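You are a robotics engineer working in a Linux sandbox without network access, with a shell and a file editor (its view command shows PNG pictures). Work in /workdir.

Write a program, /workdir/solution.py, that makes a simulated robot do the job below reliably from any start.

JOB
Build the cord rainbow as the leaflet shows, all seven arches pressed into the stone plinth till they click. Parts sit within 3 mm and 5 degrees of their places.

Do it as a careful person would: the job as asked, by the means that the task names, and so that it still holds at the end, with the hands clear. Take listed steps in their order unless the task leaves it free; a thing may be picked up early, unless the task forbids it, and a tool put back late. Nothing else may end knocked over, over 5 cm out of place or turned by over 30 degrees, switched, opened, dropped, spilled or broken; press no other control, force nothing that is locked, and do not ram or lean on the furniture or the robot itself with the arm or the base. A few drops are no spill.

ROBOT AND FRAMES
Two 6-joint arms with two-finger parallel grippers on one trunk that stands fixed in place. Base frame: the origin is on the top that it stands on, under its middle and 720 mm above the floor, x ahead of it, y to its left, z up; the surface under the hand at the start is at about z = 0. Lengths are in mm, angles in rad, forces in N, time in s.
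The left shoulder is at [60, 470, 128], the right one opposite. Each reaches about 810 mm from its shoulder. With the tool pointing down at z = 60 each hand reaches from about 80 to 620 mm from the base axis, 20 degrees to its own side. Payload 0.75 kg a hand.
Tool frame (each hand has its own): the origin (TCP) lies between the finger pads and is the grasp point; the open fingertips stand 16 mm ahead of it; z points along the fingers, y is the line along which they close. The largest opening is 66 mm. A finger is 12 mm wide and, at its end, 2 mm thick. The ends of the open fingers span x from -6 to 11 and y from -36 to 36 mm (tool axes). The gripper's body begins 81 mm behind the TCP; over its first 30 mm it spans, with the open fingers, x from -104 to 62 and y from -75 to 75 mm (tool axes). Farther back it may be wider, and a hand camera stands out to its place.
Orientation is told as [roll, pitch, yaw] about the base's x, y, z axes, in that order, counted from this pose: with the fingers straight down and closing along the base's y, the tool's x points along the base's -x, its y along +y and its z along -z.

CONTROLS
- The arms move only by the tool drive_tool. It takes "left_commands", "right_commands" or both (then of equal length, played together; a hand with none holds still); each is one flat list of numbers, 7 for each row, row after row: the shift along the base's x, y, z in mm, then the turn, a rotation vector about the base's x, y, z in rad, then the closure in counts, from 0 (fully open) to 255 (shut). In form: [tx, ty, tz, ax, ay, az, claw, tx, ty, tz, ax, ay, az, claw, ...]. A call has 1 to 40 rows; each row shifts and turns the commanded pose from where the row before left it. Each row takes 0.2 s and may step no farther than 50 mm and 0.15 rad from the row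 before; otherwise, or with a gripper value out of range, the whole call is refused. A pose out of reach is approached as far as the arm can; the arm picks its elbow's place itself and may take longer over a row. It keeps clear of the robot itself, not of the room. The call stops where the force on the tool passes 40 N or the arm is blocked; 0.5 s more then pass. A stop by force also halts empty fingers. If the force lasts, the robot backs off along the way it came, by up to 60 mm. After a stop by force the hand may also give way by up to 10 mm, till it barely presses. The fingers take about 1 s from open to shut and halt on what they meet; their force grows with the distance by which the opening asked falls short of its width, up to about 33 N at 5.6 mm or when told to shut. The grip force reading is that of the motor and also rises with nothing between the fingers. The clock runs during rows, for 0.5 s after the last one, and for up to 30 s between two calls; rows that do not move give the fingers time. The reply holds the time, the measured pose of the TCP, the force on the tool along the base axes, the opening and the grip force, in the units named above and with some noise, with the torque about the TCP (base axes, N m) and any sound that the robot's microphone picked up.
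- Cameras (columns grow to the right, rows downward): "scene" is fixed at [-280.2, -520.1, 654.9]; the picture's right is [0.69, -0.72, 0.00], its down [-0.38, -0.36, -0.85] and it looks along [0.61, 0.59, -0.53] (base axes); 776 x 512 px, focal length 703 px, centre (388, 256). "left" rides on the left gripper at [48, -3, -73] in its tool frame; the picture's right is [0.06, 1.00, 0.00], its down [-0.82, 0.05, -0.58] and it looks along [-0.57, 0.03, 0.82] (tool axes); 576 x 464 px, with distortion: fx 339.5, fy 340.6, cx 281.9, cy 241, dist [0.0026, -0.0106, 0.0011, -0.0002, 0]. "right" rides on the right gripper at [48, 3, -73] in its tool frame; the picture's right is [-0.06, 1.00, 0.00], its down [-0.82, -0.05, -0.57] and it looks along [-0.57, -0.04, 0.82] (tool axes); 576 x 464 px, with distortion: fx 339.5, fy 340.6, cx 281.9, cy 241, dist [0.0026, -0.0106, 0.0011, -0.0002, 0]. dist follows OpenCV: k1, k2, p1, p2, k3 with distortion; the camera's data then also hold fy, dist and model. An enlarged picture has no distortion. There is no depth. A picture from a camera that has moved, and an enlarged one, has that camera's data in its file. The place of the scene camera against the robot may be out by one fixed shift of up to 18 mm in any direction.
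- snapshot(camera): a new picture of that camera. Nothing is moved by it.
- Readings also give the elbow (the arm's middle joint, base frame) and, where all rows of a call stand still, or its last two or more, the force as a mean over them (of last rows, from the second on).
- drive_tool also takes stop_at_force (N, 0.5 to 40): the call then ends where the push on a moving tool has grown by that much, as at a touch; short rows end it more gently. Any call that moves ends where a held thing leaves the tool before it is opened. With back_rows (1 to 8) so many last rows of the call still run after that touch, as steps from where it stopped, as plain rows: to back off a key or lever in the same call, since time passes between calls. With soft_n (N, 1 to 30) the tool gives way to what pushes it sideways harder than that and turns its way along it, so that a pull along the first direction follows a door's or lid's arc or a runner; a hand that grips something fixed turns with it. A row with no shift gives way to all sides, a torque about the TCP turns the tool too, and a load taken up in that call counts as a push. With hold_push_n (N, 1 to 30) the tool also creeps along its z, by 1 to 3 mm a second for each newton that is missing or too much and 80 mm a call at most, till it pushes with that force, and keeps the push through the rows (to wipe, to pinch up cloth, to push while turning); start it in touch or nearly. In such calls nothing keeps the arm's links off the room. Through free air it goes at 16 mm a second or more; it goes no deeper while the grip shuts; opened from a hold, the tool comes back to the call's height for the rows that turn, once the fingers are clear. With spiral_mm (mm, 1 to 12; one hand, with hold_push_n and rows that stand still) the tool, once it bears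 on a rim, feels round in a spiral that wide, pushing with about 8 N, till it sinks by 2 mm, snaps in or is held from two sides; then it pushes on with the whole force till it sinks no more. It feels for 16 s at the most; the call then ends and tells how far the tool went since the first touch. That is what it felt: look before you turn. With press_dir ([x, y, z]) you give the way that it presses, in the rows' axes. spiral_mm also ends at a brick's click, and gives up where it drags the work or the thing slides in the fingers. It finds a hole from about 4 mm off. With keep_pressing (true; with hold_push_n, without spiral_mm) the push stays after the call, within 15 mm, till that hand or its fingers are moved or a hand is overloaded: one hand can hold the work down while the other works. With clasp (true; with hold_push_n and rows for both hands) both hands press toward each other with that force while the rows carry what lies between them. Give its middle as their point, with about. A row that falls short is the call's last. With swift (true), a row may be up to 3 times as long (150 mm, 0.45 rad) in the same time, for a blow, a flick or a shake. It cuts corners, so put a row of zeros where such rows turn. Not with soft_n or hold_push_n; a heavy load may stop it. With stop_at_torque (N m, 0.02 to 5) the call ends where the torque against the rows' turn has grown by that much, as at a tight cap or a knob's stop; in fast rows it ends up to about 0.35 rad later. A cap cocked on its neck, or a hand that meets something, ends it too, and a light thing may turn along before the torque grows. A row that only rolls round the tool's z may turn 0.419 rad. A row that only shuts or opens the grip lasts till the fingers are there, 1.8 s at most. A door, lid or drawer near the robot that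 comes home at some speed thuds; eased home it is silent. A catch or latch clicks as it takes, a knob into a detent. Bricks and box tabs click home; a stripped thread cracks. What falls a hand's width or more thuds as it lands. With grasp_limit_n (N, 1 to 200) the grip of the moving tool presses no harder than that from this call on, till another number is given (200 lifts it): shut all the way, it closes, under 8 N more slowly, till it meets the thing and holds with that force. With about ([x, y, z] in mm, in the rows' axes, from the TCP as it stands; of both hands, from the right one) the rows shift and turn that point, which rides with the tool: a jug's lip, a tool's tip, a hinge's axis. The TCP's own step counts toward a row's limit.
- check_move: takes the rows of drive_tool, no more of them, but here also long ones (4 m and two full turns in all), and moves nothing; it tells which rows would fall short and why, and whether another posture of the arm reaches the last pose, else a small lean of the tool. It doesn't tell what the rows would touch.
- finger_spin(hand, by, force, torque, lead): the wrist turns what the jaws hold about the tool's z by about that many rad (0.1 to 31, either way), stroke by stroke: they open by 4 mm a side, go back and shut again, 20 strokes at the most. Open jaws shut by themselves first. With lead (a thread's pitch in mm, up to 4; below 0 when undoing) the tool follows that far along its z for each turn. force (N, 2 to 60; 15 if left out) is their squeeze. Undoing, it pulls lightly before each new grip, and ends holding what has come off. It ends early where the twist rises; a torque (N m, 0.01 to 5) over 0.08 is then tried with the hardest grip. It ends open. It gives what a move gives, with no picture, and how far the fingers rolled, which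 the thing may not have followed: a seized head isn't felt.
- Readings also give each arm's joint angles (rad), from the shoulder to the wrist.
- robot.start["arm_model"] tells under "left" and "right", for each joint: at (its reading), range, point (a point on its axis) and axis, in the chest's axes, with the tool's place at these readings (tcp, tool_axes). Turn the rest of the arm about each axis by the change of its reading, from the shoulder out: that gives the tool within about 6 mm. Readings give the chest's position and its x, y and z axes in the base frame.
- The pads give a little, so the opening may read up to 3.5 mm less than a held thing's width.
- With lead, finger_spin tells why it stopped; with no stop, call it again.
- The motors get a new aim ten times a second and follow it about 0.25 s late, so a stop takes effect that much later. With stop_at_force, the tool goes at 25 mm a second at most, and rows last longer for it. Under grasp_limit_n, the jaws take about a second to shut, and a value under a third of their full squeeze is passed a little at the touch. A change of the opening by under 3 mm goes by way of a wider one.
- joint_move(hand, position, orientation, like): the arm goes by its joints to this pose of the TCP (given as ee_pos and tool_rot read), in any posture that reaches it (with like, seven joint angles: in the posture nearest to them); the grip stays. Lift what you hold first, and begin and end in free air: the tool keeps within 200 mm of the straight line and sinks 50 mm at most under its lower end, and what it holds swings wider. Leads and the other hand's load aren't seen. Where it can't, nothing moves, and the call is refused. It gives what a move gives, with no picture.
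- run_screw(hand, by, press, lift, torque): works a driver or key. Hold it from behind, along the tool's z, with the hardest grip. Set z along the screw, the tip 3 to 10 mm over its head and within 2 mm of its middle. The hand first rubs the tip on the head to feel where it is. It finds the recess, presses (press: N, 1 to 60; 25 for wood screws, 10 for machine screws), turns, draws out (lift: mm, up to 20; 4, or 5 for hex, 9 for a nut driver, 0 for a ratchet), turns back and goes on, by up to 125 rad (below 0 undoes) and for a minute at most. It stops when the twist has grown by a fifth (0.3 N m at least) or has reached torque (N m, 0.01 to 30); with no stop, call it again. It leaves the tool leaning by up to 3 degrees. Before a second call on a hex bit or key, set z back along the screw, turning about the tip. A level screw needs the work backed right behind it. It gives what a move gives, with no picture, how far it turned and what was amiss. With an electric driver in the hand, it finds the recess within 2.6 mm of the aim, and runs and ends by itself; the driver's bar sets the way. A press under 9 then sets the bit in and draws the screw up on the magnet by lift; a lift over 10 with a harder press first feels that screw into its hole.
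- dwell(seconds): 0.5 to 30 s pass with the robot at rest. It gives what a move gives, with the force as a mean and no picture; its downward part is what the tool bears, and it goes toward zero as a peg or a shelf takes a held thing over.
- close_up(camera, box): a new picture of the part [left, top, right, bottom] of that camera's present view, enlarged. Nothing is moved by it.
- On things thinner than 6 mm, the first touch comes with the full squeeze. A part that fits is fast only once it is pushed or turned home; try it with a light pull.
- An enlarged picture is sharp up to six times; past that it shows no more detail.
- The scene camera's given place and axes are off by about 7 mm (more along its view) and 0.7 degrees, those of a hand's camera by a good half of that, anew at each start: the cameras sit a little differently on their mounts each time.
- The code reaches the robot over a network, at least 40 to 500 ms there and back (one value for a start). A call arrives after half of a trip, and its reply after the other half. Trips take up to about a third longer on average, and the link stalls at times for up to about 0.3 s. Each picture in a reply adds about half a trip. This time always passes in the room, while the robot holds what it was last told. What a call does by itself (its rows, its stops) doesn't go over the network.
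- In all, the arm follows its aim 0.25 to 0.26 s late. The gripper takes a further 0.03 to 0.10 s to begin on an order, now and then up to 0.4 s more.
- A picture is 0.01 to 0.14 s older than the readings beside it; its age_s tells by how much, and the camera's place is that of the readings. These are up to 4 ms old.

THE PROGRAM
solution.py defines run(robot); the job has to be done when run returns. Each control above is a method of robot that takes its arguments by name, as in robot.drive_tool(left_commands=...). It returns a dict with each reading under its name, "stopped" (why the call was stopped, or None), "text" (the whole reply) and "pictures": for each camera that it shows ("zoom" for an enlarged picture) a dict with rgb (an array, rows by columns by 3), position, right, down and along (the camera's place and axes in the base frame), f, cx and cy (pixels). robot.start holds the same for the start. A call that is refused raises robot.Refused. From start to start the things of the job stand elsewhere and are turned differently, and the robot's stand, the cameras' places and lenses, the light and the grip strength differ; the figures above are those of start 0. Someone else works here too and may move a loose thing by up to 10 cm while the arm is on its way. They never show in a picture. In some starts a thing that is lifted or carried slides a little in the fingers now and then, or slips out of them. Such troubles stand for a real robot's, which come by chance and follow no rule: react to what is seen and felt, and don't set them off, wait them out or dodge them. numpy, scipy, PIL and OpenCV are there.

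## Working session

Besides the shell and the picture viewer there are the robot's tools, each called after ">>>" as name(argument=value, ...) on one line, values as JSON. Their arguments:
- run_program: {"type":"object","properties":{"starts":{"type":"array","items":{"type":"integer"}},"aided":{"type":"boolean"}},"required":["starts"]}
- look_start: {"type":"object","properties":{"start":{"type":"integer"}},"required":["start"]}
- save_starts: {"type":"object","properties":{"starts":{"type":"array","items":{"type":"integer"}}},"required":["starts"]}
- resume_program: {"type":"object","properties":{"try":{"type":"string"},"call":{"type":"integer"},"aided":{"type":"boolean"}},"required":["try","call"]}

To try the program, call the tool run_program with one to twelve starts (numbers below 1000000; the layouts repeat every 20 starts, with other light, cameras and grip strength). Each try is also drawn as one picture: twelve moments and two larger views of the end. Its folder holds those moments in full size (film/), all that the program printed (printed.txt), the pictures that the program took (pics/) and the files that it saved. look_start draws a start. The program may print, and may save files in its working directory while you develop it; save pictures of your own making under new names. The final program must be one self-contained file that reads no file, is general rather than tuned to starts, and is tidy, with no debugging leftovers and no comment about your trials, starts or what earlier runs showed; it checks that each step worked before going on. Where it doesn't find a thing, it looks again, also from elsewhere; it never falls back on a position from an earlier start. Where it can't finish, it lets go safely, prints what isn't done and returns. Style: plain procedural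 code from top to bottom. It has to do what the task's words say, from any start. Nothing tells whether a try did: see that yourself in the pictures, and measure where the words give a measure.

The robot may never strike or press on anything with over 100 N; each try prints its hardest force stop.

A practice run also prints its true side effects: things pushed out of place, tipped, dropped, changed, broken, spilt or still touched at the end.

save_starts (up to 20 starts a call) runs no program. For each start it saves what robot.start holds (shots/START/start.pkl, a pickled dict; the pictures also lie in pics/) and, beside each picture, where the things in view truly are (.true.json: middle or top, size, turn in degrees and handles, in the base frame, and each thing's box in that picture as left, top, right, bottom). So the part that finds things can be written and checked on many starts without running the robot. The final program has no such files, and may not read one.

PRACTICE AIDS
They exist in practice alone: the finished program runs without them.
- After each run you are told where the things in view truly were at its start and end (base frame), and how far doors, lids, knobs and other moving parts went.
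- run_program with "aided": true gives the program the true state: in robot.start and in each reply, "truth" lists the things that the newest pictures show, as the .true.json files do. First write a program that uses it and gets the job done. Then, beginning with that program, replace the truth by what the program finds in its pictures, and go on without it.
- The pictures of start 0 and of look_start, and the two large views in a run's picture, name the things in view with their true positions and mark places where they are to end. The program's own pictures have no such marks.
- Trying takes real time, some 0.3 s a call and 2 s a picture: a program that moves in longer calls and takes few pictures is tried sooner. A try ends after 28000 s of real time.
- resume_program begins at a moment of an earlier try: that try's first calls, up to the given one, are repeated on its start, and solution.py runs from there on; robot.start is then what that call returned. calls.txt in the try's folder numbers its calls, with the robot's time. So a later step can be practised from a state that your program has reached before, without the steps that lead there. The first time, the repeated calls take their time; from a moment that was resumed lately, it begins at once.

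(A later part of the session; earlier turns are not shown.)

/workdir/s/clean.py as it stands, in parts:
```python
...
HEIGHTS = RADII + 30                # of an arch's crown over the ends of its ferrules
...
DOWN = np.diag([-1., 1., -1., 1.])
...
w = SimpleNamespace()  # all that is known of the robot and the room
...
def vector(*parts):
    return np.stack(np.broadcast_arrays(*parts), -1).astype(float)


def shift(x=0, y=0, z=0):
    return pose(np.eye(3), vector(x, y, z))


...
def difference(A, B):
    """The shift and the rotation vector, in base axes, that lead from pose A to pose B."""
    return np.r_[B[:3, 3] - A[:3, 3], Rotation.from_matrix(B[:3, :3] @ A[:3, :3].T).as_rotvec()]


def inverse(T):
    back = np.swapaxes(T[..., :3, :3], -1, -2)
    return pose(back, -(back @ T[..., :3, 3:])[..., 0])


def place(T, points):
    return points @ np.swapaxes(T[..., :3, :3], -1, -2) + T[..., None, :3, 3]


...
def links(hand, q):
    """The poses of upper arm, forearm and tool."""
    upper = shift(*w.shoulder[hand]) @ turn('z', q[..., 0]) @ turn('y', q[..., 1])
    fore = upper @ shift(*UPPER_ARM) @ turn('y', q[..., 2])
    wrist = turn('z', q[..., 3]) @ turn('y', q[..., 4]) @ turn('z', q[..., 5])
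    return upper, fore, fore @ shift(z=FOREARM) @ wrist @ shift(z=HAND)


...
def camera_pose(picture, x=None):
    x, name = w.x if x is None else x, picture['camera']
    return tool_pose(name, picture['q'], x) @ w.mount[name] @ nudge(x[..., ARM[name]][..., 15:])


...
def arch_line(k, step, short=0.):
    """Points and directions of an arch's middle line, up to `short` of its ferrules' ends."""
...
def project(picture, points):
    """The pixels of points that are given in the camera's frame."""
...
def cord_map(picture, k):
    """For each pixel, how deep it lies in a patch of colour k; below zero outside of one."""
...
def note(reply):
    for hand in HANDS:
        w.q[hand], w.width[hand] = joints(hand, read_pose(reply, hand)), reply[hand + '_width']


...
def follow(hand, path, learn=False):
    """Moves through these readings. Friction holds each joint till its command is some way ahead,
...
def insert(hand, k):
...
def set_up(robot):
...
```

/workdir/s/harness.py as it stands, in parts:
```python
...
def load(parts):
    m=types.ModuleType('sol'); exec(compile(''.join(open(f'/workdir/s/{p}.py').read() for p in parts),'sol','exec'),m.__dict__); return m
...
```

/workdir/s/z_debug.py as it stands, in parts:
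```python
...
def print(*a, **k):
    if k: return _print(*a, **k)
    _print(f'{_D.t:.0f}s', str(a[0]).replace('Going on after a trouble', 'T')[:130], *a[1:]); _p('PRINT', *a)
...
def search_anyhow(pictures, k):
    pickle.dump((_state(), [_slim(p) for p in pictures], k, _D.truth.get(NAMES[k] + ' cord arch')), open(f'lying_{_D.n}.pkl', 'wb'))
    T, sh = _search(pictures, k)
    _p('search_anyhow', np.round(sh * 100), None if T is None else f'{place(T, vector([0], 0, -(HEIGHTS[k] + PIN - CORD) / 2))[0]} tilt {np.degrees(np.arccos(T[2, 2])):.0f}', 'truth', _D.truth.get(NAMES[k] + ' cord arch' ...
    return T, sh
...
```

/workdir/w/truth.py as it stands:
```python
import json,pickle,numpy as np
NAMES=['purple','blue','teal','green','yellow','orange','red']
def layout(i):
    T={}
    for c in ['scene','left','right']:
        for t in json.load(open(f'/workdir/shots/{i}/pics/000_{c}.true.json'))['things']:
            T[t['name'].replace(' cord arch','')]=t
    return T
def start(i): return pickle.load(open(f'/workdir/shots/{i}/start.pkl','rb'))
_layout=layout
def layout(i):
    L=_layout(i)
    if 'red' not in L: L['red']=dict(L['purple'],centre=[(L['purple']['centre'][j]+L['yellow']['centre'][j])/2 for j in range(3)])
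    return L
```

```bash
cd /workdir/runs/014_start42; sed -n 717,822p log.txt | cut -c1-210
```

```text
 985.7 #443 go r [ 252.3 -430.7  342.5] err [ 2.3  1.6 12.5] 2.7deg w 21.9
 988.4 #444 go l [283.2  17.1 181.1] err [ 3.2  2.8 -7. ] 2.0deg w 10.6
 990.6 #445 open r 66 -> 65.0 0.0 shifted [-0.1 -0.  -0.3]
 995.2 #446 go r [ 230.  -231.5  342.6] err [1.6 1.1 7.7] 1.2deg w 65.0
 995.2 #447 track r  ok arch:64/66/79 sur2 dtips [ 2.4 -2.  -2.8 -0.5 -2.9  0.1] held [ 61.2  78.6 116.5] [11.2 -0.3 -6.8]
1001.5 #448 go r [322.  -46.  287.9] err [1.2 2.  0.6] 2.9deg w 65.0
1001.5 #449 track r  ok arch:31/31/40 sur6 dtips [ 0.7 -0.6 -0.7 -0.4 -0.5  0.1] held [ 61.1  78.3 117.1] [11.  -0.4 -7.3]
1001.5 #449 > grasp right
1004.1 #450 open r 22.0 -> 21.8 0.1 shifted [ 1.  -0.4  0.1]
1008.0 #451 go r [ 142.  -111.6  278.1] err [-1.2 -1.5 12.4] 1.8deg w 21.8
1009.3 #452 straight r 12.5 err [-1.6  1.5  7. ] 2.3deg  F [-1.3, 0.2, 8.1] w 21.8
1010.6 #453 straight r 7.3 err [1.6 0.2 2. ] 0.4deg  F [0.1, 0.2, 6.7] w 21.8
1011.9 #454 straight r 2.6 err [ 0.  -0.   0.2] 0.5deg  F [0.4, 2.1, 6.3] w 21.8
1011.9 #455 track r  ok arch:18/18/18 sur3 dtips [0.7 0.5 1.  0.9 1.4 0.1] held [ 61.1  77.9 117.1] [11.   0.1 -7.2]
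1014.1 #456 straight r 33.1 err [-0.7 -2.5 -0.3] 0.4deg  F [-1.5, 1.0, 5.9] w 21.8
1015.4 #457 straight r 2.6 err [-0.5 -0.5  0.8] 0.1deg  F [1.8, -10.2, -5.9] w 21.8
1015.4 #458 track r  ok arch:16/16/16 sur0 dtips [-0.  0.  0. -0.  0.  0.] held [ 61.1  77.9 117.1] [11.   0.1 -7.2]
1017.1 #459 straight r 19.1 err [ 0.  -0.9 -1.1] 0.4deg  F [-2.1, 1.6, 7.1] w 21.8
1018.4 #460 straight r 1.4 err [ 0.   0.  -0.4] 0.2deg  F [-1.3, -11.5, -4.3] w 21.8
1019.9 #461 open r 0 -> 10.8 25.4 shifted [ 0.4 -0.3  0.2]
1019.9 #461 < grasp True
1021.3 #462 open l 22.0 -> 21.6 0.0 shifted [ 0.2 -0.2  0. ]
1023.6 #463 straight l 50.0 err [ 5.5  3.5 -3.6] 2.1deg  F [9.4, -9.5, -4.3] w 21.6
1029.3 #464 go l [250.9 431.1 332.3] err [ 0.9 -1.4  2.3] 1.2deg w 21.6
1029.3 #464 > insert right 4
1031.4 #465 open l 66 -> 65.7 0.0 shifted [ 0.6  1.1 -1.6]
1035.5 #466 go l [184.2 316.9 314.9] err [ 2.  -0.5  2.7] 1.8deg w 65.7
1035.5 #467 track l  ok plinth:104/105/105 3:46/46/46 sur4
1047.0 #469 go r [226.4  26.4 210. ] err [ -0.8  -2.5 -10.5] 7.5deg w 10.8
1047.0 #469 > check_held right 4
1047.0 #470 track l  ok plinth:104/104/104 3:41/41/42 arch:57/61/70 sur8 dtips [ 3.9 -2.2 -6.4  3.4 -2.2 -0.7] held [ 3.7  0.5 10.5] [-1.1 -2.  -0.2]
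1047.0 #470 < check_held True
1053.3 #471 go l [381.2 136.1 238.3] err [ 2.8 -1.4 -5.4] 1.2deg w 65.7
1053.3 #471 > check_held right 4
1053.3 #472 track l  ok plinth:109/109/109 3:50/50/50 arch:60/64/71 sur10 dtips [ 1.2 -1.6 -1.   0.9 -0.6  2. ] held [ 4.4  0.7 10.4] [-1.6 -3.2 -0. ]
1053.3 #472 < check_held True
1053.3 #473 track r  ok arch:10/10/10 sur3 dtips [-0.4 -0.   0.3 -0.3 -0.2 -0.6] held [ 4.7 -0.4 10.6] [-1.6 -2.9  0.1]
1055.9 #474 straight r 1.8 err [  0.1  -3.4 -12.6] 7.4deg pins [ 11.8 -11.9  26.1  11.2 -18.6  37.3] F [7.5, 26.6, 8.0] w 10.8
1057.4 #475 straight r 13.0 err [-1.1 -1.8 -4.8] 2.9deg pins [ 3.9 -5.6 37.   3.8 -8.7 41. ] F [7.2, 23.9, 6.9] w 10.8
1058.6 #476 straight r 5.3 err [-0.5 -0.3 -1.9] 1.0deg pins [ 1.3 -1.7 41.1  1.3 -2.6 42.6] F [6.9, 23.1, 7.4] w 10.8
1060.5 #477 straight r 33.9 err [ 1.8 -4.4 11.6] 1.6deg pins [ 3.5  1.7 20.1  3.5 -0.1 19.2] F [5.9, 16.2, 7.8] w 10.8
1060.5 #477 > check_held right 4
1060.5 #478 track l  ok plinth:101/101/102 3:50/50/50 arch:30/50/63 sur30 dtips [-3.  -0.6  2.2 -3.   0.9 -0.6] held [ 5.7 -0.4 11.3] [-1.9 -1.9  0.6]
1060.5 #478 < check_held True
1060.5 #478 > lower_pins right 4
1062.6 #479 straight r 5.0 err [-0.5 -1.7  3.9] 0.7deg pins [ 1.5 -0.1 21.   1.5 -1.4 21.8] F [-5.7, -18.3, -6.0] w 10.8
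1063.9 #480 straight r 3.5 err [-0.5 -1.2  2.9] 0.4deg pins [ 0.9 -0.2 21.1  0.9 -0.8 21.6] F [-4.7, -15.5, -1.9] w 10.8
1065.2 #481 straight r 3.3 err [-0.2 -0.7  0.3] 0.1deg pins [ 0.6 -0.4 18.5  0.6 -0.5 18.7] F [-3.7, -11.9, -1.3] w 10.8
1066.5 #482 straight r 3.1 err [ 1.  -1.6 -2.6] 0.2deg pins [ 1.9 -1.1 13.   1.9 -1.3 13. ] F [3.2, 3.6, 7.8] w 10.8
1067.8 #483 straight r 3.5 err [-0.  -1.  -0.4] 0.4deg pins [ 0.1 -0.9 10.   0.1 -1.6  9.4] F [3.5, 4.3, 7.9] w 10.8
1069.0 #484 straight r 3.1 err [-0.2 -0.6 -1.3] 0.6deg pins [ 0.  -0.1  5.5  0.  -1.6  5.2] F [2.9, 5.8, 8.6] w 10.8
1070.3 #485 straight r 3.1 err [ 0.7 -0.4  0.7] 0.6deg pins [ 1.2  1.2  2.9  1.2 -0.2  3.2] F [4.3, 10.7, 13.3] w 10.8
1071.6 #486 straight r 1.3 err [-1.3 -0.8 -3. ] 0.8deg pins [ 0.1 -3.4 -1.4  0.1 -2.3 -0.7] F [1.6, 4.0, 7.3] w 10.9
1072.8 #487 straight r 1.5 err [-1.4 -0.7 -0.1] 0.4deg pins [-0.9 -2.  -1.  -0.9 -2.3 -1.3] F [5.8, 19.7, 5.5] w 10.8
1074.1 #488 straight r 1.5 err [-0.5 -0.9  0.2] 0.3deg pins [ 0.4 -1.3 -1.1  0.4 -1.7 -0.8] F [1.6, 5.3, -2.0] w 10.8
1075.4 #489 straight r 2.3 err [-0.2 -0.8  2. ] 0.1deg pins [ 0.4 -0.9 -1.   0.4 -0.8 -0.9] F [3.8, 16.7, 5.6] w 10.8
1077.1 #490 straight r 5.1 err [ 1.1 -1.1 -0.8] 0.3deg pins [ 2.3  0.1 -7.2  2.2  0.1 -6.4] F [-0.2, 3.1, 8.1] w 10.8
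1077.1 #490 < lower_pins True
1077.1 #490 > press right
1078.8 #491 straight r 11.3 err [ 1.5 -1.3  2.8] 0.4deg pins [  2.1   0.6 -15.3   2.1   0.7 -15.2] F [2.3, 5.9, 10.8] w 10.8
1080.3 #492 straight r 7.1 err [ 0.7 -0.2  4.8] 0.7deg pins [  0.4   2.  -17.    0.4   1.7 -17.3] F [4.4, 8.4, 15.4] w 10.8
1080.3 #492 > let_go right
1082.2 #493 TRUTH CHANGE yellow cord arch [206.  18.  85. 152.  29.] -> [209.  15.  84. 154.  31.]
1082.2 #493 open r 22.0 -> 22.1 0.1 shifted [-0.1 -0.1 -0. ]
1084.0 #494 straight r 35.0 err [-2.3  0.5 -3. ] 0.7deg  F [-0.6, -2.2, -8.6] w 22.1
1084.0 #494 > height_over_seat left 4
1084.0 #495 track l  BAD ['arch'] plinth:85/85/86 arch:11/40/52 sur15 dtips [0. 0. 0. 0. 0. 0.]
1088.4 #496 go l [210.6 323.3 296.4] err [ 1.2 -0.   2.3] 1.2deg w 65.7
1088.4 #497 track l  ok plinth:84/87/89 4:26/32/54 sur1
1088.4 #498 track l  BAD ['arch'] plinth:87/87/89 arch:12/38/45 sur52 dtips [0. 0. 0. 0. 0. 0.]
1093.0 #499 go l [211.2 233.4 340.6] err [ 3.9 -1.1 -1. ] 0.9deg w 65.7
1093.0 #500 track l  BAD [4] plinth:76/78/86 4:25/32/57 sur0
1093.0 #500 > spot_plinth
1093.0 #500 < spot_plinth False
1093.0 #500 > find_plinth
1095.2 #501 go l [201.1 235.3 321.2] err [ 2.8 -1.6 -0.7] 0.8deg w 65.7
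1095.2 #502 > spot_plinth
1095.2 #502 < spot_plinth False
1099.1 #503 go l [ 77.7  76.2 245.1] err [ 2.3  2.  -5.2] 0.7deg w 65.7
1099.1 #504 > spot_plinth
1099.1 #504 track l  BAD ['plinth'] plinth:10/29/83 4:28/35/58 sur3
1099.1 #504 < spot_plinth False
1106.2 #505 go l [371.3  81.  292.1] err [ 7.7 -0.3 -3.9] 0.6deg w 65.7
1106.2 #506 > spot_plinth
1106.2 #506 < spot_plinth False
1114.7 #507 go l [ 79.7  42.8 320.3] err [ 1.3 -1.8 -5.4] 1.5deg w 65.7
1114.7 #508 > spot_plinth
1114.7 #508 track l  BAD ['plinth'] plinth:10/21/41 4:27/30/33 sur4
1114.7 #508 < spot_plinth False
1121.6 #509 go l [355.8 118.3 294.8] err [ 6.  -2.8 -3.4] 0.6deg w 65.7
1121.6 #510 > spot_plinth
1121.6 #510 < spot_plinth False
1130.3 #511 go l [162.6 133.9 266.4] err [ 1.5  1.1 -1.9] 2.1deg w 65.7
1130.3 #512 > spot_plinth
1130.3 #512 < spot_plinth False
1136.1 #513 go l [353.6 141.6 281.5] err [ 5.1 -2.4 -3.5] 1.5deg w 65.7
1136.1 #514 > spot_plinth
1136.1 #514 < spot_plinth False
1138.9 #515 go l [383.9  15.1 261.3] err [ 7.3  0.4 -5. ] 1.2deg w 65.7
1138.9 #516 > spot_plinth
1138.9 #516 < spot_plinth False
1142.6 #517 go l [382.2 374.7 383.9] err [4.9 2.  0.7] 1.3deg w 65.7
1142.6 #518 > spot_plinth
1142.6 #518 < spot_plinth False
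1142.6 #518 PRINT Going on after a trouble: the plinth is not to be found.
1142.6 #518 > build 5
```

```bash
cd /workdir/s; cat > tly.py <<'E'
import sys,pickle,cv2
from harness import *
m=load(['a_geom','b_see','c_plan','d_move','e_task']); w=m.w
S=pickle.load(open('/workdir/shots/0/start.pkl','rb'))
def restore(st):
    w.__dict__.update(pickle.loads(st)); w.lens=S['pictures']
if __name__=='__main__':
    st,pics,k,truth=pickle.load(open(sys.argv[1],'rb')); restore(st)
    T,sh=m.search_anyhow(pics,k); print(sh,truth,m.place(T,m.vector([0],0,-(m.HEIGHTS[k]+m.PIN-m.CORD)/2))[0],np.degrees(np.arccos(T[2,2])))
    ims=[]
    for p in pics:
        im=np.ascontiguousarray(p['rgb'][...,::-1]).copy()
        im[m.cord_map(p,k)>0]=(255,255,0)
        for q in m.project(p,m.place(m.inverse(m.camera_pose(p))@T,m.arch_line(k,4)[0])): cv2.circle(im,(int(q[0]),int(q[1])),1,(0,0,0),-1)
        ims.append(im)
    cv2.imwrite('/tmp/o.png',np.vstack([np.hstack(ims[:2]),np.hstack(ims[2:4])]))
E
python3 tly.py ../runs/014_start50/lying_352.pkl
```

```text
[0.64 0.64 0.68 0.95] [268.  -8.  78. -12.   7.] [291.26 -22.37  63.79] 64.84305903336919
```

View /tmp/o.png

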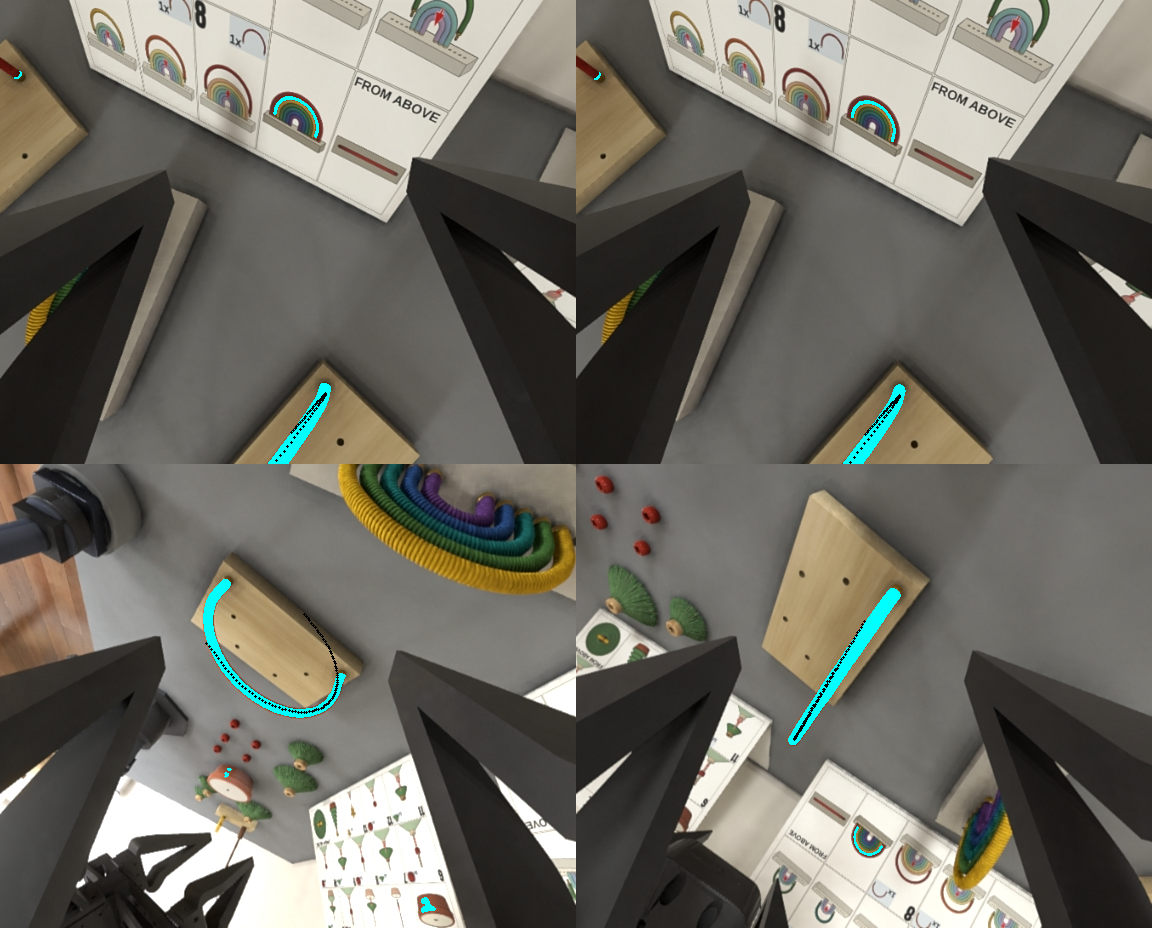

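```bash
cd /workdir/runs/014_start41; awk '$1>110 && $1<290' log.txt | grep -v -E "straight|open |> plan|spot_arch" | cut -c1-200 | head -70; grep -h -E "TRUTH CHANGE|FORCED|search_anyhow" ../014_start4[01]/log.txt | cut -c1-170
```

```text
 112.6 #49 go r [ 203.1 -290.9  244.8] err [-1.3 -0.3  3.8] 1.1deg w 66.4
 112.6 #50 track r  ok plinth:192/192/192 sur1
 115.0 #51 FORCED DROP 0 [186.5 262.5 175.1]
 117.0 #52 PRINT Going on after a trouble: the purple arch slipped out.
 117.0 #52 > pick 0
 117.0 #52 > search_table 0
 121.1 #53 go r [ 246.8 -433.2  337.3] err [-3.2 -0.8  7.3] 1.0deg w 66.4
 126.6 #55 go l [204.  205.4 298.2] err [ 3.6 -2.1  1.4] 0.8deg w 65.9
 134.1 #57 go l [272.4 374.7 261.6] err [ 4.4 -0.  -0.8] 2.1deg w 65.9
 137.9 #59 go l [ 73.3 338.8 241.6] err [-2.6 -3.   2.5] 1.6deg w 65.9
 145.2 #61 go l [107.5 105.6 224.3] err [ 1.4 -4.2 -8.1] 2.9deg w 65.9
 145.2 #62 search_anyhow [92. 82. 91. 95.] [ 84.2 331.1  34.4] tilt 152 truth [ 88. 335.  33. 102. 141.]
 145.2 #62 track l  BAD ['arch'] arch:2/2/2 sur0 dtips [0. 0. 0. 0. 0. 0.]
 145.2 #62 track l  ok arch:28/28/29 sur3 dtips [-0.7  7.4 -1.7  1.6  5.  -6. ]
 145.2 #62 track l  ok arch:9/9/12 sur1 dtips [-0.7  1.3  0.6 -0.7  0.8 -0.1]
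 145.2 #62 track l  BAD ['arch'] arch:0/0/0 sur0 dtips [0. 0. 0. 0. 0. 0.]
 145.2 #62 < plan_grasp inf None 
 145.2 #62 < plan_grasp 19.4 left at [-26.7  -6.7 -26.2] z [66.4 66.4 34.2]
 148.8 #63 go l [ 78.1 199.8 231.1] err [ 1.9 -3.9 -1.2] 2.2deg w 65.9
 148.8 #64 track l  BAD ['arch'] arch:0/0/0 sur0 dtips [0. 0. 0. 0. 0. 0.]
 148.8 #64 PRINT Going on after a trouble: the purple arch is not where it was.
 148.8 #64 > pick 0
 148.8 #64 > search_table 0
 151.6 #65 go l [116.  177.6 345.9] err [-1.9 -6.1 -2.7] 2.4deg w 65.9
 155.3 #67 go l [270.2 337.5 258.5] err [ 3.5 -1.2  0.7] 1.5deg w 65.9
 159.7 #69 go l [146.9 381.1 272.3] err [ 0.6 -2.8  4.1] 2.0deg w 65.9
 167.9 #71 go l [222.7 108.7 255.1] err [ 5.5 -3.6 -6.7] 1.5deg w 65.9
 167.9 #72 search_anyhow [74. 76. 90. 94.] [ 86.9 333.5  34.7] tilt 148 truth [ 89. 336.  33. 103. 140.]
 167.9 #72 track l  BAD ['arch'] arch:0/0/3 sur0 dtips [0. 0. 0. 0. 0. 0.]
 167.9 #72 track l  ok arch:19/19/20 sur1 dtips [-4.5  2.2 -1.3 -3.3  2.7 -0.6]
 167.9 #72 track l  ok arch:13/13/15 sur2 dtips [-1.3  0.5  0.2 -0.7  1.2  1.2]
 167.9 #72 track l  BAD ['arch'] arch:0/0/0 sur0 dtips [0. 0. 0. 0. 0. 0.]
 167.9 #72 < plan_grasp inf None 
 167.9 #72 < plan_grasp 20.9 left at [ 26.7   6.7 -32.2] z [-66.4 -66.4  34.2]
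 171.5 #73 go l [152.7 220.8 239.9] err [ 2.2 -3.7 -0.3] 0.8deg w 65.9
 171.5 #74 track l  BAD ['arch'] arch:4/4/4 sur0 dtips [0. 0. 0. 0. 0. 0.]
 171.5 #74 PRINT Going on after a trouble: the purple arch is not where it was.
 171.5 #74 > pick 0
 171.5 #74 > search_table 0
 173.6 #75 go l [157.7 177.7 315.9] err [ 2.  -2.2  0.3] 0.6deg w 65.9
 177.8 #77 go l [329.  365.7 282.7] err [5.2 1.7 2.1] 0.5deg w 65.9
 189.1 #80 go l [164.4 504.8 247.3] err [1.1 0.5 4. ] 1.7deg w 65.9
 196.7 #82 go l [110.8 268.  381.8] err [ 2.1 -8.4  0.3] 1.4deg w 65.9
 196.7 #83 search_anyhow [85. 92. 89. 67.] [ 87.6 334.2  33. ] tilt 144 truth [ 90. 336.  32. 104. 139.]
 196.7 #83 track l  ok arch:22/22/29 sur5 dtips [-10.8  -0.4   1.1  -6.3  -0.2   0.7]
 196.7 #83 track l  ok arch:24/24/26 sur6 dtips [2.3 1.7 2.1 1.1 1.2 1.6]
 196.7 #83 track l  ok arch:21/21/29 sur2 dtips [-1.   0.2 -0.8 -1.1  0.1 -0.8]
 196.7 #83 track l  ok arch:12/12/19 sur1 dtips [-0.   0.4  0.  -0.   0.5  0.1]
 196.7 #83 < plan_grasp inf None 
 196.7 #83 < plan_grasp 20.1 left at [ 26.7   6.7 -32.2] z [-66.4 -66.4  34.2]
 199.9 #84 go l [109.4 231.3 257. ] err [-0.2 -3.9 -1.1] 1.6deg w 65.9
 199.9 #85 track l  BAD ['arch'] arch:2/2/4 sur0 dtips [0. 0. 0. 0. 0. 0.]
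 199.9 #85 PRINT Going on after a trouble: the purple arch is not where it was.
 199.9 #85 > pick 0
 199.9 #85 > search_table 0
 201.8 #86 go l [138.3 177.9 258. ] err [ 1.9 -3.4 -4.8] 1.9deg w 65.9
 213.3 #89 go l [288.7 362.6 238.5] err [ 3.4 -0.9  1.2] 1.3deg w 65.9
 217.3 #91 go l [187.  511.1 253.7] err [1.  1.3 3.1] 1.6deg w 65.9
 220.0 #93 go l [103.9 336.  275.2] err [-2.1 -4.3  2.9] 1.8deg w 65.9
 220.0 #94 search_anyhow [86. 93. 90. 68.] [ 87.6 334.   31.7] tilt 143 truth [ 91. 337.  32. 105. 139.]
 220.0 #94 track l  ok arch:27/27/29 sur5 dtips [-6.8 -0.1  0.9 -9.  -0.1  1.1]
 220.0 #94 track l  ok arch:19/19/21 sur2 dtips [-0.3  5.2  1.4  0.   3.9 -0.3]
 220.0 #94 track l  ok arch:22/22/29 sur0 dtips [ 0. -0.  0.  0.  0.  0.]
 220.0 #94 track l  ok arch:13/13/22 sur2 dtips [ 0.6  0.1 -0.1  0.9  0.2 -0. ]
 220.0 #94 < plan_grasp inf None 
 220.0 #94 < plan_grasp 17.1 left at [-26.7  -6.7 -26.2] z [66.4 66.4 34.2]
 224.4 #95 go l [159.4 333.6 245.6] err [ 0.5 -4.3  0.1] 1.9deg w 65.9
 224.4 #96 track l  ok arch:10/10/15 sur0 dtips [ 0.2  0.3 -0.   0.2  0.2 -0.1]
 224.4 #96 < plan_grasp inf None 
 224.4 #96 < plan_grasp 16.8 left at [-26.7  -6.7 -26.2] z [66.4 66.4 34.2]
 381.0 #188 FORCED DROP 4 [282.1 326.3 309. ]
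 383.2 #189 TRUTH CHANGE red cord arch [227. 226.  85.  20.   0.] -> [230. 219.  85.  20.   7.]
 411.4 #199 search_anyhow [100.  89.  82. 100.] [336.1 332.9  20.4] tilt 85 truth [330. 332.  20.  31.  84.]
 440.4 #213 TRUTH CHANGE arch rack168.0 [235. 205.  11. -70.   0.] -> [234. 207.  11. -70.   0.]
 444.8 #216 TRUTH CHANGE yellow cord arch [329. 334.  20.  30.  84.] -> [332. 336.  30.  29.  95.]
 444.8 #216 TRUTH CHANGE red cord arch [230. 219.  85.  20.   7.] -> [229. 221.  85.  21.   7.]
 538.1 #262 FORCED DROP 5 [ 267.8 -107.6  219.1]
 572.1 #274 search_anyhow [99. 96. 46. 99.] [212.2 -89.   29.7] tilt 77 truth [208. -88.  29.  43.  78.]
 599.7 #285 TRUTH CHANGE orange cord arch [208. -88.  29.  43.  78.] -> [210. -88.  29.  43.  78.]
 722.6 #341 search_anyhow [ 99.  99. 100. 100.] [232.9 221.3  85. ] tilt 7 truth [228. 221.  85.  21.   7.]
 104.0 #46 TRUTH CHANGE purple cord arch [269. 312.  43.  23.   0.] -> [268. 312.  43.  23.   2.]
 115.0 #51 FORCED DROP 0 [186.5 262.5 175.1]
 145.2 #62 search_anyhow [92. 82. 91. 95.] [ 84.2 331.1  34.4] tilt 152 truth [ 88. 335.  33. 102. 141.]
 167.9 #72 search_anyhow [74. 76. 90. 94.] [ 86.9 333.5  34.7] tilt 148 truth [ 89. 336.  33. 103. 140.]
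 196.7 #83 search_anyhow [85. 92. 89. 67.] [ 87.6 334.2  33. ] tilt 144 truth [ 90. 336.  32. 104. 139.]
 220.0 #94 search_anyhow [86. 93. 90. 68.] [ 87.6 334.   31.7] tilt 143 truth [ 91. 337.  32. 105. 139.]
 418.1 #196 search_anyhow [98. 95. 99. 86.] [219.3  35.1  62.2] tilt 5 truth [225.  35.  64.   9.   0.]
 519.9 #254 FORCED DROP 2 [221.1 101.3 150.6]
 547.4 #266 search_anyhow [100.  99.  58.  80.] [214.8 108.8  22.9] tilt 62 truth [221. 110.  23.   9.  65.]
```

```bash
cd /workdir/runs/014_start41; awk '$1>362 && $1<470' log.txt | grep -v -E "> plan|spot_arch" | cut -c1-200 | head -90
```

```text
 363.1 #174 straight r 12.0 err [0.6 1.  5.3] 0.8deg  F [0.0, 0.5, -8.1] w 10.8
 363.1 #174 > insert right 1
 367.9 #175 go l [231.1 327.5 305.9] err [4.4 1.4 1.8] 1.3deg w 65.7
 367.9 #176 track l  ok plinth:172/172/172 0:29/29/29 sur3
 375.3 #177 go r [222.5  34.8 159.4] err [-0.9  0.7 -7.9] 0.6deg w 10.8
 375.3 #177 > check_held right 1
 375.3 #178 track l  ok plinth:172/172/172 0:23/23/23 arch:34/34/36 sur17 dtips [-5.4  5.7 -3.5 -5.5  6.3 -7.1] held [ 2.9  0.5 11.6] [3.7 3.  0.4]
 375.3 #178 < check_held True
 379.3 #179 go l [ 80.8 147.2 216.7] err [-0.  -3.5 -2.4] 1.3deg w 65.7
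 379.3 #179 > check_held right 1
 379.3 #180 track l  ok plinth:160/163/163 0:23/23/23 arch:35/35/35 sur4 dtips [ 0.2  1.6 -0.7  0.2  0.8 -0.2] held [ 3.3 -0.1 12.1] [ 5.1  2.6 -0.3]
 379.3 #180 < check_held True
 379.3 #181 track r  ok arch:19/19/19 sur0 dtips [-0.   0.1 -0.  -0.   0.1 -0. ] held [ 3.1 -0.2 12. ] [ 5.3  2.6 -0.3]
 381.2 #182 straight r 1.9 err [-0.6  0.2 -6.9] 1.0deg pins [-0.7 -0.7 26.8 -0.7 -1.2 27.1] F [-6.5, -23.0, -7.3] w 10.8
 382.6 #183 straight r 6.9 err [-0.9  0.2 -4.9] 0.8deg pins [-1.3 -1.  29.  -1.3 -0.9 29. ] F [-1.3, -4.4, -7.6] w 10.8
 383.8 #184 straight r 5.0 err [-0.4  0.5 -4.7] 0.3deg pins [-1.   0.2 29.2 -1.   0.2 29.1] F [-0.3, 1.9, -4.1] w 10.8
 385.5 #185 TEXT stopped in row 4 (right hand): the held thing left the tool; the commanded pose is now the measured one
 385.5 #185 STOPPED stopped in row 4 (right hand): the held thing left the tool; the commanded pose is now the measured one {'left': ([84.2, 146.1, 218.5], [-1.2, 1.9, -2.1]), 'right': ([224.6, 40.8, 
 385.5 #185 PRINT Going on after a trouble: the blue arch slipped out.
 385.5 #185 > pick 1
 385.5 #185 > search_table 1
 390.3 #186 go r [ 247.5 -430.8  349.8] err [-2.5  1.6 19.8] 2.1deg w 0.1
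 392.6 #187 go l [ 91.  153.6 243. ] err [ 0.5 -3.5  1.2] 1.7deg w 65.7
 399.7 #189 go l [314.4 135.1 247.2] err [ 4.1 -1.8 -4. ] 2.4deg w 65.7
 407.2 #191 go l [254.6 433.8 335.9] err [4.6 1.4 5.9] 1.4deg w 65.7
 410.1 #192 open r 66 -> 65.3 0.0 shifted [ 0.2  0.2 -0.2]
 414.3 #193 go r [ 278.2 -183.7  280.3] err [ 2.6  2.1 12.8] 2.0deg w 65.3
 418.1 #195 go r [ 81.9 -61.5 256.1] err [-0.3  5.1  6. ] 0.2deg w 65.3
 418.1 #196 search_anyhow [98. 95. 99. 86.] [219.3  35.1  62.2] tilt 5 truth [225.  35.  64.   9.   0.]
 418.1 #196 track l  ok arch:28/28/28 sur2 dtips [-2.  -1.6  2.2 -1.8 -3.  -1.5]
 418.1 #196 track l  ok arch:32/32/32 sur2 dtips [0.1 0.6 0.3 0.1 2.6 0.1]
 418.1 #196 track r  ok arch:27/27/27 sur2 dtips [-0.2 -0.  -0.5 -0.2 -0.3 -0.4]
 418.1 #196 track r  ok arch:22/22/22 sur1 dtips [ 0.2 -0.7  0.2  0.2 -0.6  0.3]
 418.1 #196 < plan_grasp 4.1 left at [3.  0.  8.5] z [   0.    0. -100.]
 423.4 #197 go r [ 249.6 -430.9  350.7] err [-0.4  1.5 20.7] 2.6deg w 65.3
 426.8 #198 go l [223.  219.5 231.4] err [3.  0.1 1.2] 1.6deg w 65.7
 426.8 #199 track l  ok arch:31/31/31 sur0 dtips [ 0.4 -0.3  0.1  0.4 -1.6  0. ]
 426.8 #199 < plan_grasp 4.1 left at [3.  0.  8.5] z [   0.    0. -100.]
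 426.8 #199 > grasp left
 429.5 #200 open l 22.0 -> 22.2 0.1 shifted [-0.2  0.3  1.5]
 434.0 #201 go l [225.   33.2 140.9] err [ 2.6 -0.4 -7. ] 1.7deg w 22.2
 435.3 #202 straight l 7.4 err [ 3.2 -0.5 -6.1] 1.7deg  F [-0.7, -1.0, -3.5] w 22.2
 436.6 #203 straight l 6.9 err [ 1.1  0.8 -7. ] 1.2deg  F [3.7, -13.8, 0.4] w 22.2
 437.8 #204 straight l 7.1 err [ 0.8  0.3 -2.7] 0.4deg  F [2.7, -10.3, -0.9] w 22.2
 437.8 #205 track l  ok arch:30/30/30 sur1 dtips [ 0.1 -0.9 -0.1  0.1 -0.8 -0.1]
 439.5 #206 straight l 19.4 err [-1.3 -2.3 -4.9] 0.6deg  F [0.8, -1.9, 4.7] w 22.2
 440.8 #207 straight l 5.6 err [-1.  -1.6 -3.5] 0.4deg  F [5.1, -16.4, 0.3] w 22.2
 442.0 #208 straight l 4.0 err [-0.2  0.3 -2. ] 0.3deg  F [3.8, -13.7, -1.9] w 22.2
 443.3 #209 straight l 2.0 err [1.4 0.4 0.6] 0.3deg  F [0.5, -3.8, -4.6] w 22.2
 444.6 #210 straight l 1.5 err [0.9 0.2 0.1] 0.4deg  F [4.0, -8.8, -1.4] w 22.2
 444.6 #211 track l  ok arch:29/29/29 sur1 dtips [-0.   0.1  0.  -0.   0.1  0. ]
 446.3 #212 straight l 18.1 err [-1.1  1.2 -1. ] 0.3deg  F [1.8, -2.3, 5.3] w 22.2
 447.6 #213 straight l 1.9 err [-0.6  0.7 -1.6] 0.2deg  F [-5.5, 13.3, -2.0] w 22.2
 448.8 #214 straight l 1.8 err [ 0.   0.3 -1.2] 0.1deg  F [-5.2, 13.3, -3.0] w 22.2
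 450.1 #215 straight l 1.2 err [0.9 0.5 0.6] 0.3deg  F [-1.4, -0.6, -7.4] w 22.2
 451.3 #216 straight l 1.2 err [2.4 0.2 2.3] 0.7deg  F [6.5, -14.5, 0.2] w 22.2
 452.8 #217 open l 0 -> 11.1 31.0 shifted [ 0.1  0.1 -0.1]
 452.8 #217 < grasp True
 452.8 #217 > way_out left 1
 452.8 #217 < way_out [-0. -0.  1.]
 454.6 #218 straight l 20.0 err [ 0.2 -0.7 -0.3] 0.3deg pins [ 0.4 -1.5  5.1  0.4 -1.9  6.7] F [0.9, -0.7, -6.6] w 11.1
 457.1 #219 straight l 62.0 err [ 0.8 -1.9  1.4] 0.3deg pins [-0.3 -4.  68.5 -0.4 -4.6 70.1] F [0.6, 1.5, -7.0] w 11.1
 457.1 #219 > insert left 1
 461.4 #220 go r [ 246.5 -280.1  331.9] err [ 2.5  0.5 15.7] 1.7deg w 65.3
 461.4 #221 track r  ok plinth:172/172/172 0:29/29/29 sur1
 463.2 #222 go l [226.4  34.7 171.1] err [ 0.1 -0.6  0.2] 0.2deg w 11.1
 463.2 #222 > check_held left 1
 463.2 #223 track r  ok plinth:172/172/172 0:29/29/29 arch:35/35/35 sur1 dtips [-1.1  0.1  0.9 -1.1  0.7 -0.3] held [ 5.2  0.2 10.6] [0.1 1.  0.5]
 463.2 #223 < check_held True
 469.1 #224 go r [377.3 -92.8 308.8] err [3.  1.7 9. ] 2.6deg w 65.3
 469.1 #224 > check_held left 1
 469.1 #225 track r  ok plinth:160/160/161 0:26/26/26 arch:31/31/31 sur2 dtips [-0.1  0.3 -0.1 -0.1 -0.1 -0.4] held [ 5.   0.7 10.8] [-0.3  1.2  0.1]
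 469.1 #225 < check_held True
 469.1 #226 track l  ok arch:20/20/20 sur2 dtips [0.1 0.  0.2 0.1 0.  0.1] held [ 4.9 -0.  10.6] [-0.1  1.3  0.1]
```

```bash
cd /workdir/s; cat clean.py > ../solution.py; cat >> ../solution.py <<'E'


def run(robot):
    np.set_printoptions(precision=3, suppress=True, linewidth=200)
    set_up(robot)
    w.plinth = shift(250, 0, 34)
    hand = 'right'
    def jm(q):
        T = links(hand, q)[2]
        r = robot.joint_move(hand=hand, position=T[:3, 3].tolist(), orientation=Rotation.from_matrix((T @ DOWN)[:3, :3]).as_euler('xyz').tolist(), like=np.insert(q, 2, 0).tolist())
        note(r); w.aim[hand] = q
        print('JM t', r['time'], 'lag', q - w.q[hand], 'cart', difference(T, links(hand, w.q[hand])[2])[:3], r['stopped'], r['text'][:150].replace('\n', ' | '))
    def show(s):
        print(s, 'lag', w.aim[hand] - w.q[hand], 'cart', difference(links(hand, w.aim[hand])[2], links(hand, w.q[hand])[2])[:3])
    for goal in ([.2, -.47, 1.67, 0, 1.9, .15], [.9, .3, .9, .4, 1.5, -1], [1, -.3, 1.9, .4, 1, -.1]):
        goal = np.array(goal, float)
        follow(hand, np.linspace(w.q[hand], goal, 15)[1:]); show('went')
        print(robot.dwell(seconds=.5)['time'])
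        jm(w.aim[hand].copy())
        follow(hand, np.linspace(w.q[hand], goal + .05, 4)[1:]); show('plus')
        follow(hand, np.linspace(w.q[hand], goal, 4)[1:]); show('minus')
    # stretch out until a row falls short
    r = robot.drive_tool(right_commands=[40, 0, 0, 0, 0, 0, 0] * 14 + [0, 0, 20, 0, 0, 0, 0] * 3)
    note(r); print(r['stopped'], r['time'], r['text'][:400], w.q[hand])
    q = w.q[hand].copy(); q[2] = .6; q[1] -= .25
    jm(q)
    follow(hand, np.linspace(w.q[hand], goal + .05, 14)[1:]); show('plus')
    follow(hand, np.linspace(w.q[hand], goal, 4)[1:]); show('minus')
E
```

```text
(no output)
```

>>> run_program(starts=[40], aided=true)

```text
start 40: the program ran to its end; ended at 38 s after 19 calls; force stops 0; side effects: none; picture: runs/015_start40/film.png
truly, at the start (base frame, mm): stone plinth middle [223.0, -3.0, 17.0], turned -168.0 degrees; purple cord arch middle [242.0, 185.0, 43.0], turned 20.0 degrees; blue cord arch middle [327.0, -243.0, 50.0], turned 39.0 degrees; teal cord arch middle [257.0, 143.0, 57.0], turned 20.0 degrees; green cord arch middle [300.0, -209.0, 64.0], turned 39.0 degrees; yellow cord arch middle [212.0, 267.0, 71.0], turned 20.0 degrees; orange cord arch middle [272.0, -175.0, 78.0], turned 39.0 degrees; red cord arch middle [227.0, 226.0, 85.0], turned 20.0 degrees; small fringe tier middle [360.0, -450.0, 18.0], turned -159.0 degrees; arch rack middle [300.0, -209.0, 11.0], turned -51.0 degrees; spacer bead middle [270.0, -515.0, 8.0], turned 90.0 degrees; tree leaflet middle [579.0, -490.0, 133.0], turned -90.0 degrees; large fringe tier middle [390.0, -580.0, 22.0], turned 127.0 degrees; spacer bead middle [205.0, -560.0, 8.0], turned 90.0 degrees; spacer bead middle [270.0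, -600.0, 8.0], turned 90.0 degrees; arch rack middle [235.0, 205.0, 11.0], turned -70.0 degrees
truly, at the end (base frame, mm): stone plinth middle [223.0, -3.0, 17.0], turned -168.0 degrees; purple cord arch middle [242.0, 185.0, 43.0], turned 20.0 degrees; blue cord arch middle [327.0, -243.0, 50.0], turned 39.0 degrees; teal cord arch middle [257.0, 143.0, 57.0], turned 20.0 degrees; green cord arch middle [300.0, -209.0, 64.0], turned 39.0 degrees; yellow cord arch middle [212.0, 267.0, 71.0], turned 20.0 degrees; orange cord arch middle [272.0, -175.0, 78.0], turned 39.0 degrees; red cord arch middle [227.0, 226.0, 85.0], turned 20.0 degrees; arch rack middle [300.0, -209.0, 11.0], turned -51.0 degrees; arch rack middle [235.0, 205.0, 11.0], turned -70.0 degrees; rainbow leaflet middle [573.0, 145.0, 133.0], turned -93.0 degrees; small fringe tier middle [360.0, -450.0, 18.0], turned -159.0 degrees
went lag [-0.004 -0.011  0.015 -0.001 -0.002 -0.004] cart [2.983 1.643 2.123]
4.9
JM t 5.9 lag [-0.    -0.011  0.    -0.001 -0.003 -0.   ] cart [ 1.683  0.543 -2.177] None time: 5.9 | left_ee_pos: [396.2, 469.7, 281.6] | left_tool_rot: [0.002, 0.01, 0.002] | left_ft_force: [3.6, -0.2, 2.4] | left_wrist_torque: [0.07, 0.24, 0.04]
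plus lag [0.005 0.004 0.    0.002 0.006 0.005] cart [ 0.839 -1.156  0.754]
minus lag [-0.008 -0.015 -0.015 -0.003 -0.007 -0.008] cart [ 0.066  2.335 -7.439]
went lag [ 0.003 -0.002 -0.022  0.003  0.001 -0.001] cart [ 1.427 -1.46  -9.171]
14.6
JM t 15.7 lag [ 0.004 -0.004 -0.017  0.     0.003  0.001] cart [ 1.827 -0.66  -7.771] None time: 15.7 | left_ee_pos: [396.1, 469.8, 281.5] | left_tool_rot: [0.002, 0.01, 0.002] | left_ft_force: [1.5, -1.0, 0.6] | left_wrist_torque: [0.05, 0.13, 0.07
plus lag [ 0.    -0.004 -0.     0.008 -0.002 -0.001] cart [ 1.44  -0.56  -2.633]
minus lag [-0.002 -0.032 -0.031 -0.003  0.004  0.004] cart [  2.473   5.428 -26.872]
went lag [ 0.009 -0.025  0.001 -0.004 -0.01   0.009] cart [ 3.201  0.989 -9.48 ]
23.9
JM t 24.9 lag [ 0.003 -0.024 -0.    -0.001 -0.008  0.003] cart [ 1.801  1.489 -9.68 ] None time: 24.9 | left_ee_pos: [396.1, 469.9, 281.5] | left_tool_rot: [0.002, 0.009, 0.002] | left_ft_force: [0.4, 0.1, 0.7] | left_wrist_torque: [0.0, 0.03, 0.03]
plus lag [ 0.007 -0.004  0.     0.001  0.001  0.009] cart [ 2.743 -0.368 -1.318]
minus lag [-0.004 -0.025 -0.011  0.004 -0.006 -0.007] cart [ -0.758   0.97  -14.667]
None 31.1 time: 31.1
left_ee_pos: [396.1, 469.9, 281.6]
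left_tool_rot: [0.002, 0.009, 0.002]
left_ft_force: [-1.1, 1.4, -1.8]
left_wrist_torque: [0.02, -0.08, 0.0]
left_width: 66.2
left_gripper_force: 0.0
left_joint angles: [0.002, -0.058, 0.0, 1.459, -0.002, 1.749, 0.002]
left_elbow: [103.3, 470.3, 431.5]
right_ee_pos: [543.2, -124.4, 269.1]
right_tool_rot: [0.405, -0.562, 0.866]
right_ft_force: [-10.5, -3 [ 0.43   0.825  0.272  0.603  1.679 -0.374]
JM t 32.6 lag [ 0.    -0.045  0.002  0.004 -0.001 -0.003] cart [  7.214   2.273 -24.081] None time: 32.6 | left_ee_pos: [396.2, 469.8, 281.7] | left_tool_rot: [0.002, 0.009, 0.002] | left_ft_force: [-1.4, 0.6, -0.9] | left_wrist_torque: [-0.01, -0.09, 
plus lag [ 0.003 -0.022 -0.005 -0.001 -0.005  0.002] cart [ 1.004  0.079 -9.902]
minus lag [-0.004 -0.025 -0.012  0.007 -0.007 -0.012] cart [ -0.658   0.57  -15.267]
```

```bash
cd /workdir/s; cat tplan2.py; cat p0.txt p1.txt; cat tp3.py
```

```text
from harness import *
import truth,time
m=load(['a_geom','b_see','c_plan','d_move','e_task']); w=m.w
def setup(i):
    S=truth.start(i); L=truth.layout(i); m.set_up(types.SimpleNamespace(start=S))
    p=L['stone plinth']; w.plinth=m.shift(*p['centre'][:2],34)@m.turn('z',np.radians(p['yaw']))
    for k,n in enumerate(m.NAMES):
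        w.slots[k]=m.shift(*L[n]['centre'][:2],22)@m.turn('z',np.radians(L[n]['yaw'])); w.loose[k]=w.slots[k]@m.shift(z=m.HEIGHTS[k])
    for h in m.HANDS: w.q[h]=m.joints(h,m.shift(250,.92*w.shoulder[h][1],330)@m.DOWN)
if __name__=='__main__':
  mode=sys.argv[1]; rng=np.random.default_rng(0)
  for i in map(int,sys.argv[2:]):
    setup(i); out=[]; t0=time.time()
    for k in range(7):
        w.k=w.seated=k
        if mode=='up':
            c,h,g=m.plan_grasp(k,w.loose[k],{h:m.crown_grips(h,k) for h in m.HANDS})
            out.append(f'{h and h[0]}{c:.0f}')
        else:
            for _ in range(200):
                s=rng.uniform(); c=w.slots[k][:3,3]*s+(1-s)*w.plinth[:3,3]+rng.normal(0,50,3)
                T=m.shift(c[0],c[1],6.2)@m.turn('z',rng.uniform(0,7))@m.turn('x',np.pi/2)@m.shift(z=m.HEIGHTS[k]/2)
                b=m.balls_at(T,m.arch_balls(k))
                if m.over_ground(b)>0 and b[:,0].max()<450 and b[:,0].min()>70: break
            else: out.append('skip'); del w.loose[k]; continue
            w.loose[k]=T; s=''
            try:
                h,g=m.choose_grasp(k,m.HANDS); s=h[0]
                q0=dict(w.q); w.q[h]=m.joints(h,T@g); w.arch=T; m.take_hold(h,k); del w.loose[k]
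                s+=f'^{m.way_out(h,k)[2]:.1f}'
                for _ in range(3):
                    if m.fit_to_seat(k): break
                    tk=m.OTHER[w.holder]; 
                    q,g=m.plan_hand_over(*m.crown_grips(tk,k)) or m.plan_hand_over(*m.side_grips(k)); w.q[w.holder]=q; w.q[tk]=q0[tk]; w.width[w.holder]=11
                    v=m.plan_view(tk,m.arch_points(k,m.arch_pose()),(200,340),(-.2,1.3)); w.q[tk]=v; w.width[tk]=22
                    above=m.clear_of(tk,m.arch_pose()@g,-(m.arch_pose()@g)[:3,2],40); n=len(m.plan_route(tk,m.joints(tk,above)))
                    w.q[tk]=m.joints(tk,m.arch_pose()@g); gv=w.holder; m.take_hold(tk,k); s+=f'>{tk[0]}{n}'
                    w.q[gv]=m.joints(gv,m.tool_pose(gv)@m.shift(z=-50)); m.plan_route(gv,q0[gv]); w.q[gv]=q0[gv]
                    m.plan_route(tk,m.joints(tk,m.over_seat(k,m.HOVER[k])))
                s+=' ok' if m.fit_to_seat(k) else ' UNFIT'
            except m.Trouble as e: s+=f' [{e}] {T[:2,3].round()}'
            w.holder=None; out.append(s); w.width=dict.fromkeys(m.HANDS,66)
            for h in m.HANDS: w.q[h]=m.joints(h,m.shift(250,.92*w.shoulder[h][1],330)@m.DOWN)
        w.loose.pop(k,None)
    print(i,' | '.join(out),f'{time.time()-t0:.0f}s',flush=True)
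3 0 [299. 250.  28.] cost 128 gap to arches 4 to blocks 8
5 0 [183. 237.  28.] cost 168 gap to arches 44 to blocks 8
5 1 [ 191. -268.   28.] cost 197 gap to arches 2 to blocks 8
7 0 [237. 254.  28.] cost 140 gap to arches 10 to blocks 8
8 0 [312. 412.  28.] cost 145 gap to arches 10 to blocks 8
9 0 [322. 393.  28.] cost 229 gap to arches 38 to blocks 8
15 0 [287. 257.  28.] cost 150 gap to arches 5 to blocks 8
17 0 [148. 102.  28.] cost 167 gap to arches 6 to blocks 8
19 0 [283. 364.  28.] cost 188 gap to arches 39 to blocks 8
0 240 3968
0 l^0.9>r1>l1 ok | r^0.8>l1 ok | skip | skip | skip | r^0.9>l1 ok | r^1.0>l1 ok 6s
4 l^0.9>r1>l1 ok | r^0.8>l1 ok | l^0.8>r1 ok | skip | skip | skip | skip 6s
10 l^1.0>r1>l1 ok | l^0.8>r1>l1 ok | l^1.0>r1>l2 ok | l^0.9>r1>l2 ok | l^1.0>r1>l1 ok | l^1.0>r1>l2 ok | skip 15s
11 l^1.0>r1 [no free way for the right hand] [222. 321.] | l^1.0>r2>l2 ok | l^0.9>r1 [no free way for the right hand] [279. 301.] | l^1.0>r1>l1 ok | l^1.0>r1>l1 ok | l^1.0>r1>l2 ok | l^1.0>r1>l1 ok 21s
16 l^0.9>r1>l1 ok | l^1.0>r2>l1 ok | l^1.0>r1 [no free way for the right hand] [347. 290.] | l^0.9>r2>l1 ok | l^1.0>r1>l1 ok | skip | l^0.9>r1>l1 ok 14s
from tplan2 import *
rng=np.random.default_rng(1); fails=0; n=0
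for i in range(20):
  for k in (0,1):
    setup(i); w.k=w.seated=k
    if k: del w.loose[0]
    for j in range(6):
        for _ in range(200):
            s=rng.uniform(); c=w.slots[k][:3,3]*s+(1-s)*w.plinth[:3,3]+rng.normal(0,40,3)
            T=m.shift(c[0],c[1],rng.choice([6.2,28.2,40.2]))@m.turn('z',rng.uniform(0,7))@m.turn('x',np.pi/2)@m.shift(z=m.HEIGHTS[k]/2)
            b=m.balls_at(T,m.arch_balls(k))
            if 0<m.over_ground(b)<1 and b[:,0].max()<450 and b[:,0].min()>70 and m.gap(b,m.standing_balls(k))>0: break
        w.loose[k]=T; n+=1
        c,h,g=m.plan_grasp(k,T,dict.fromkeys(m.HANDS,m.side_grips(k)))
        if c>120: print(i,k,T[:3,3].round(),f'cost {c:.0f} gap to arches {m.gap(b,m.standing_balls(k)):.0f} to blocks {m.over_ground(b+(0,0,8,0)):.0f}'); fails+=c==np.inf
print(fails,n,len(m.side_grips(0)[0]))
```

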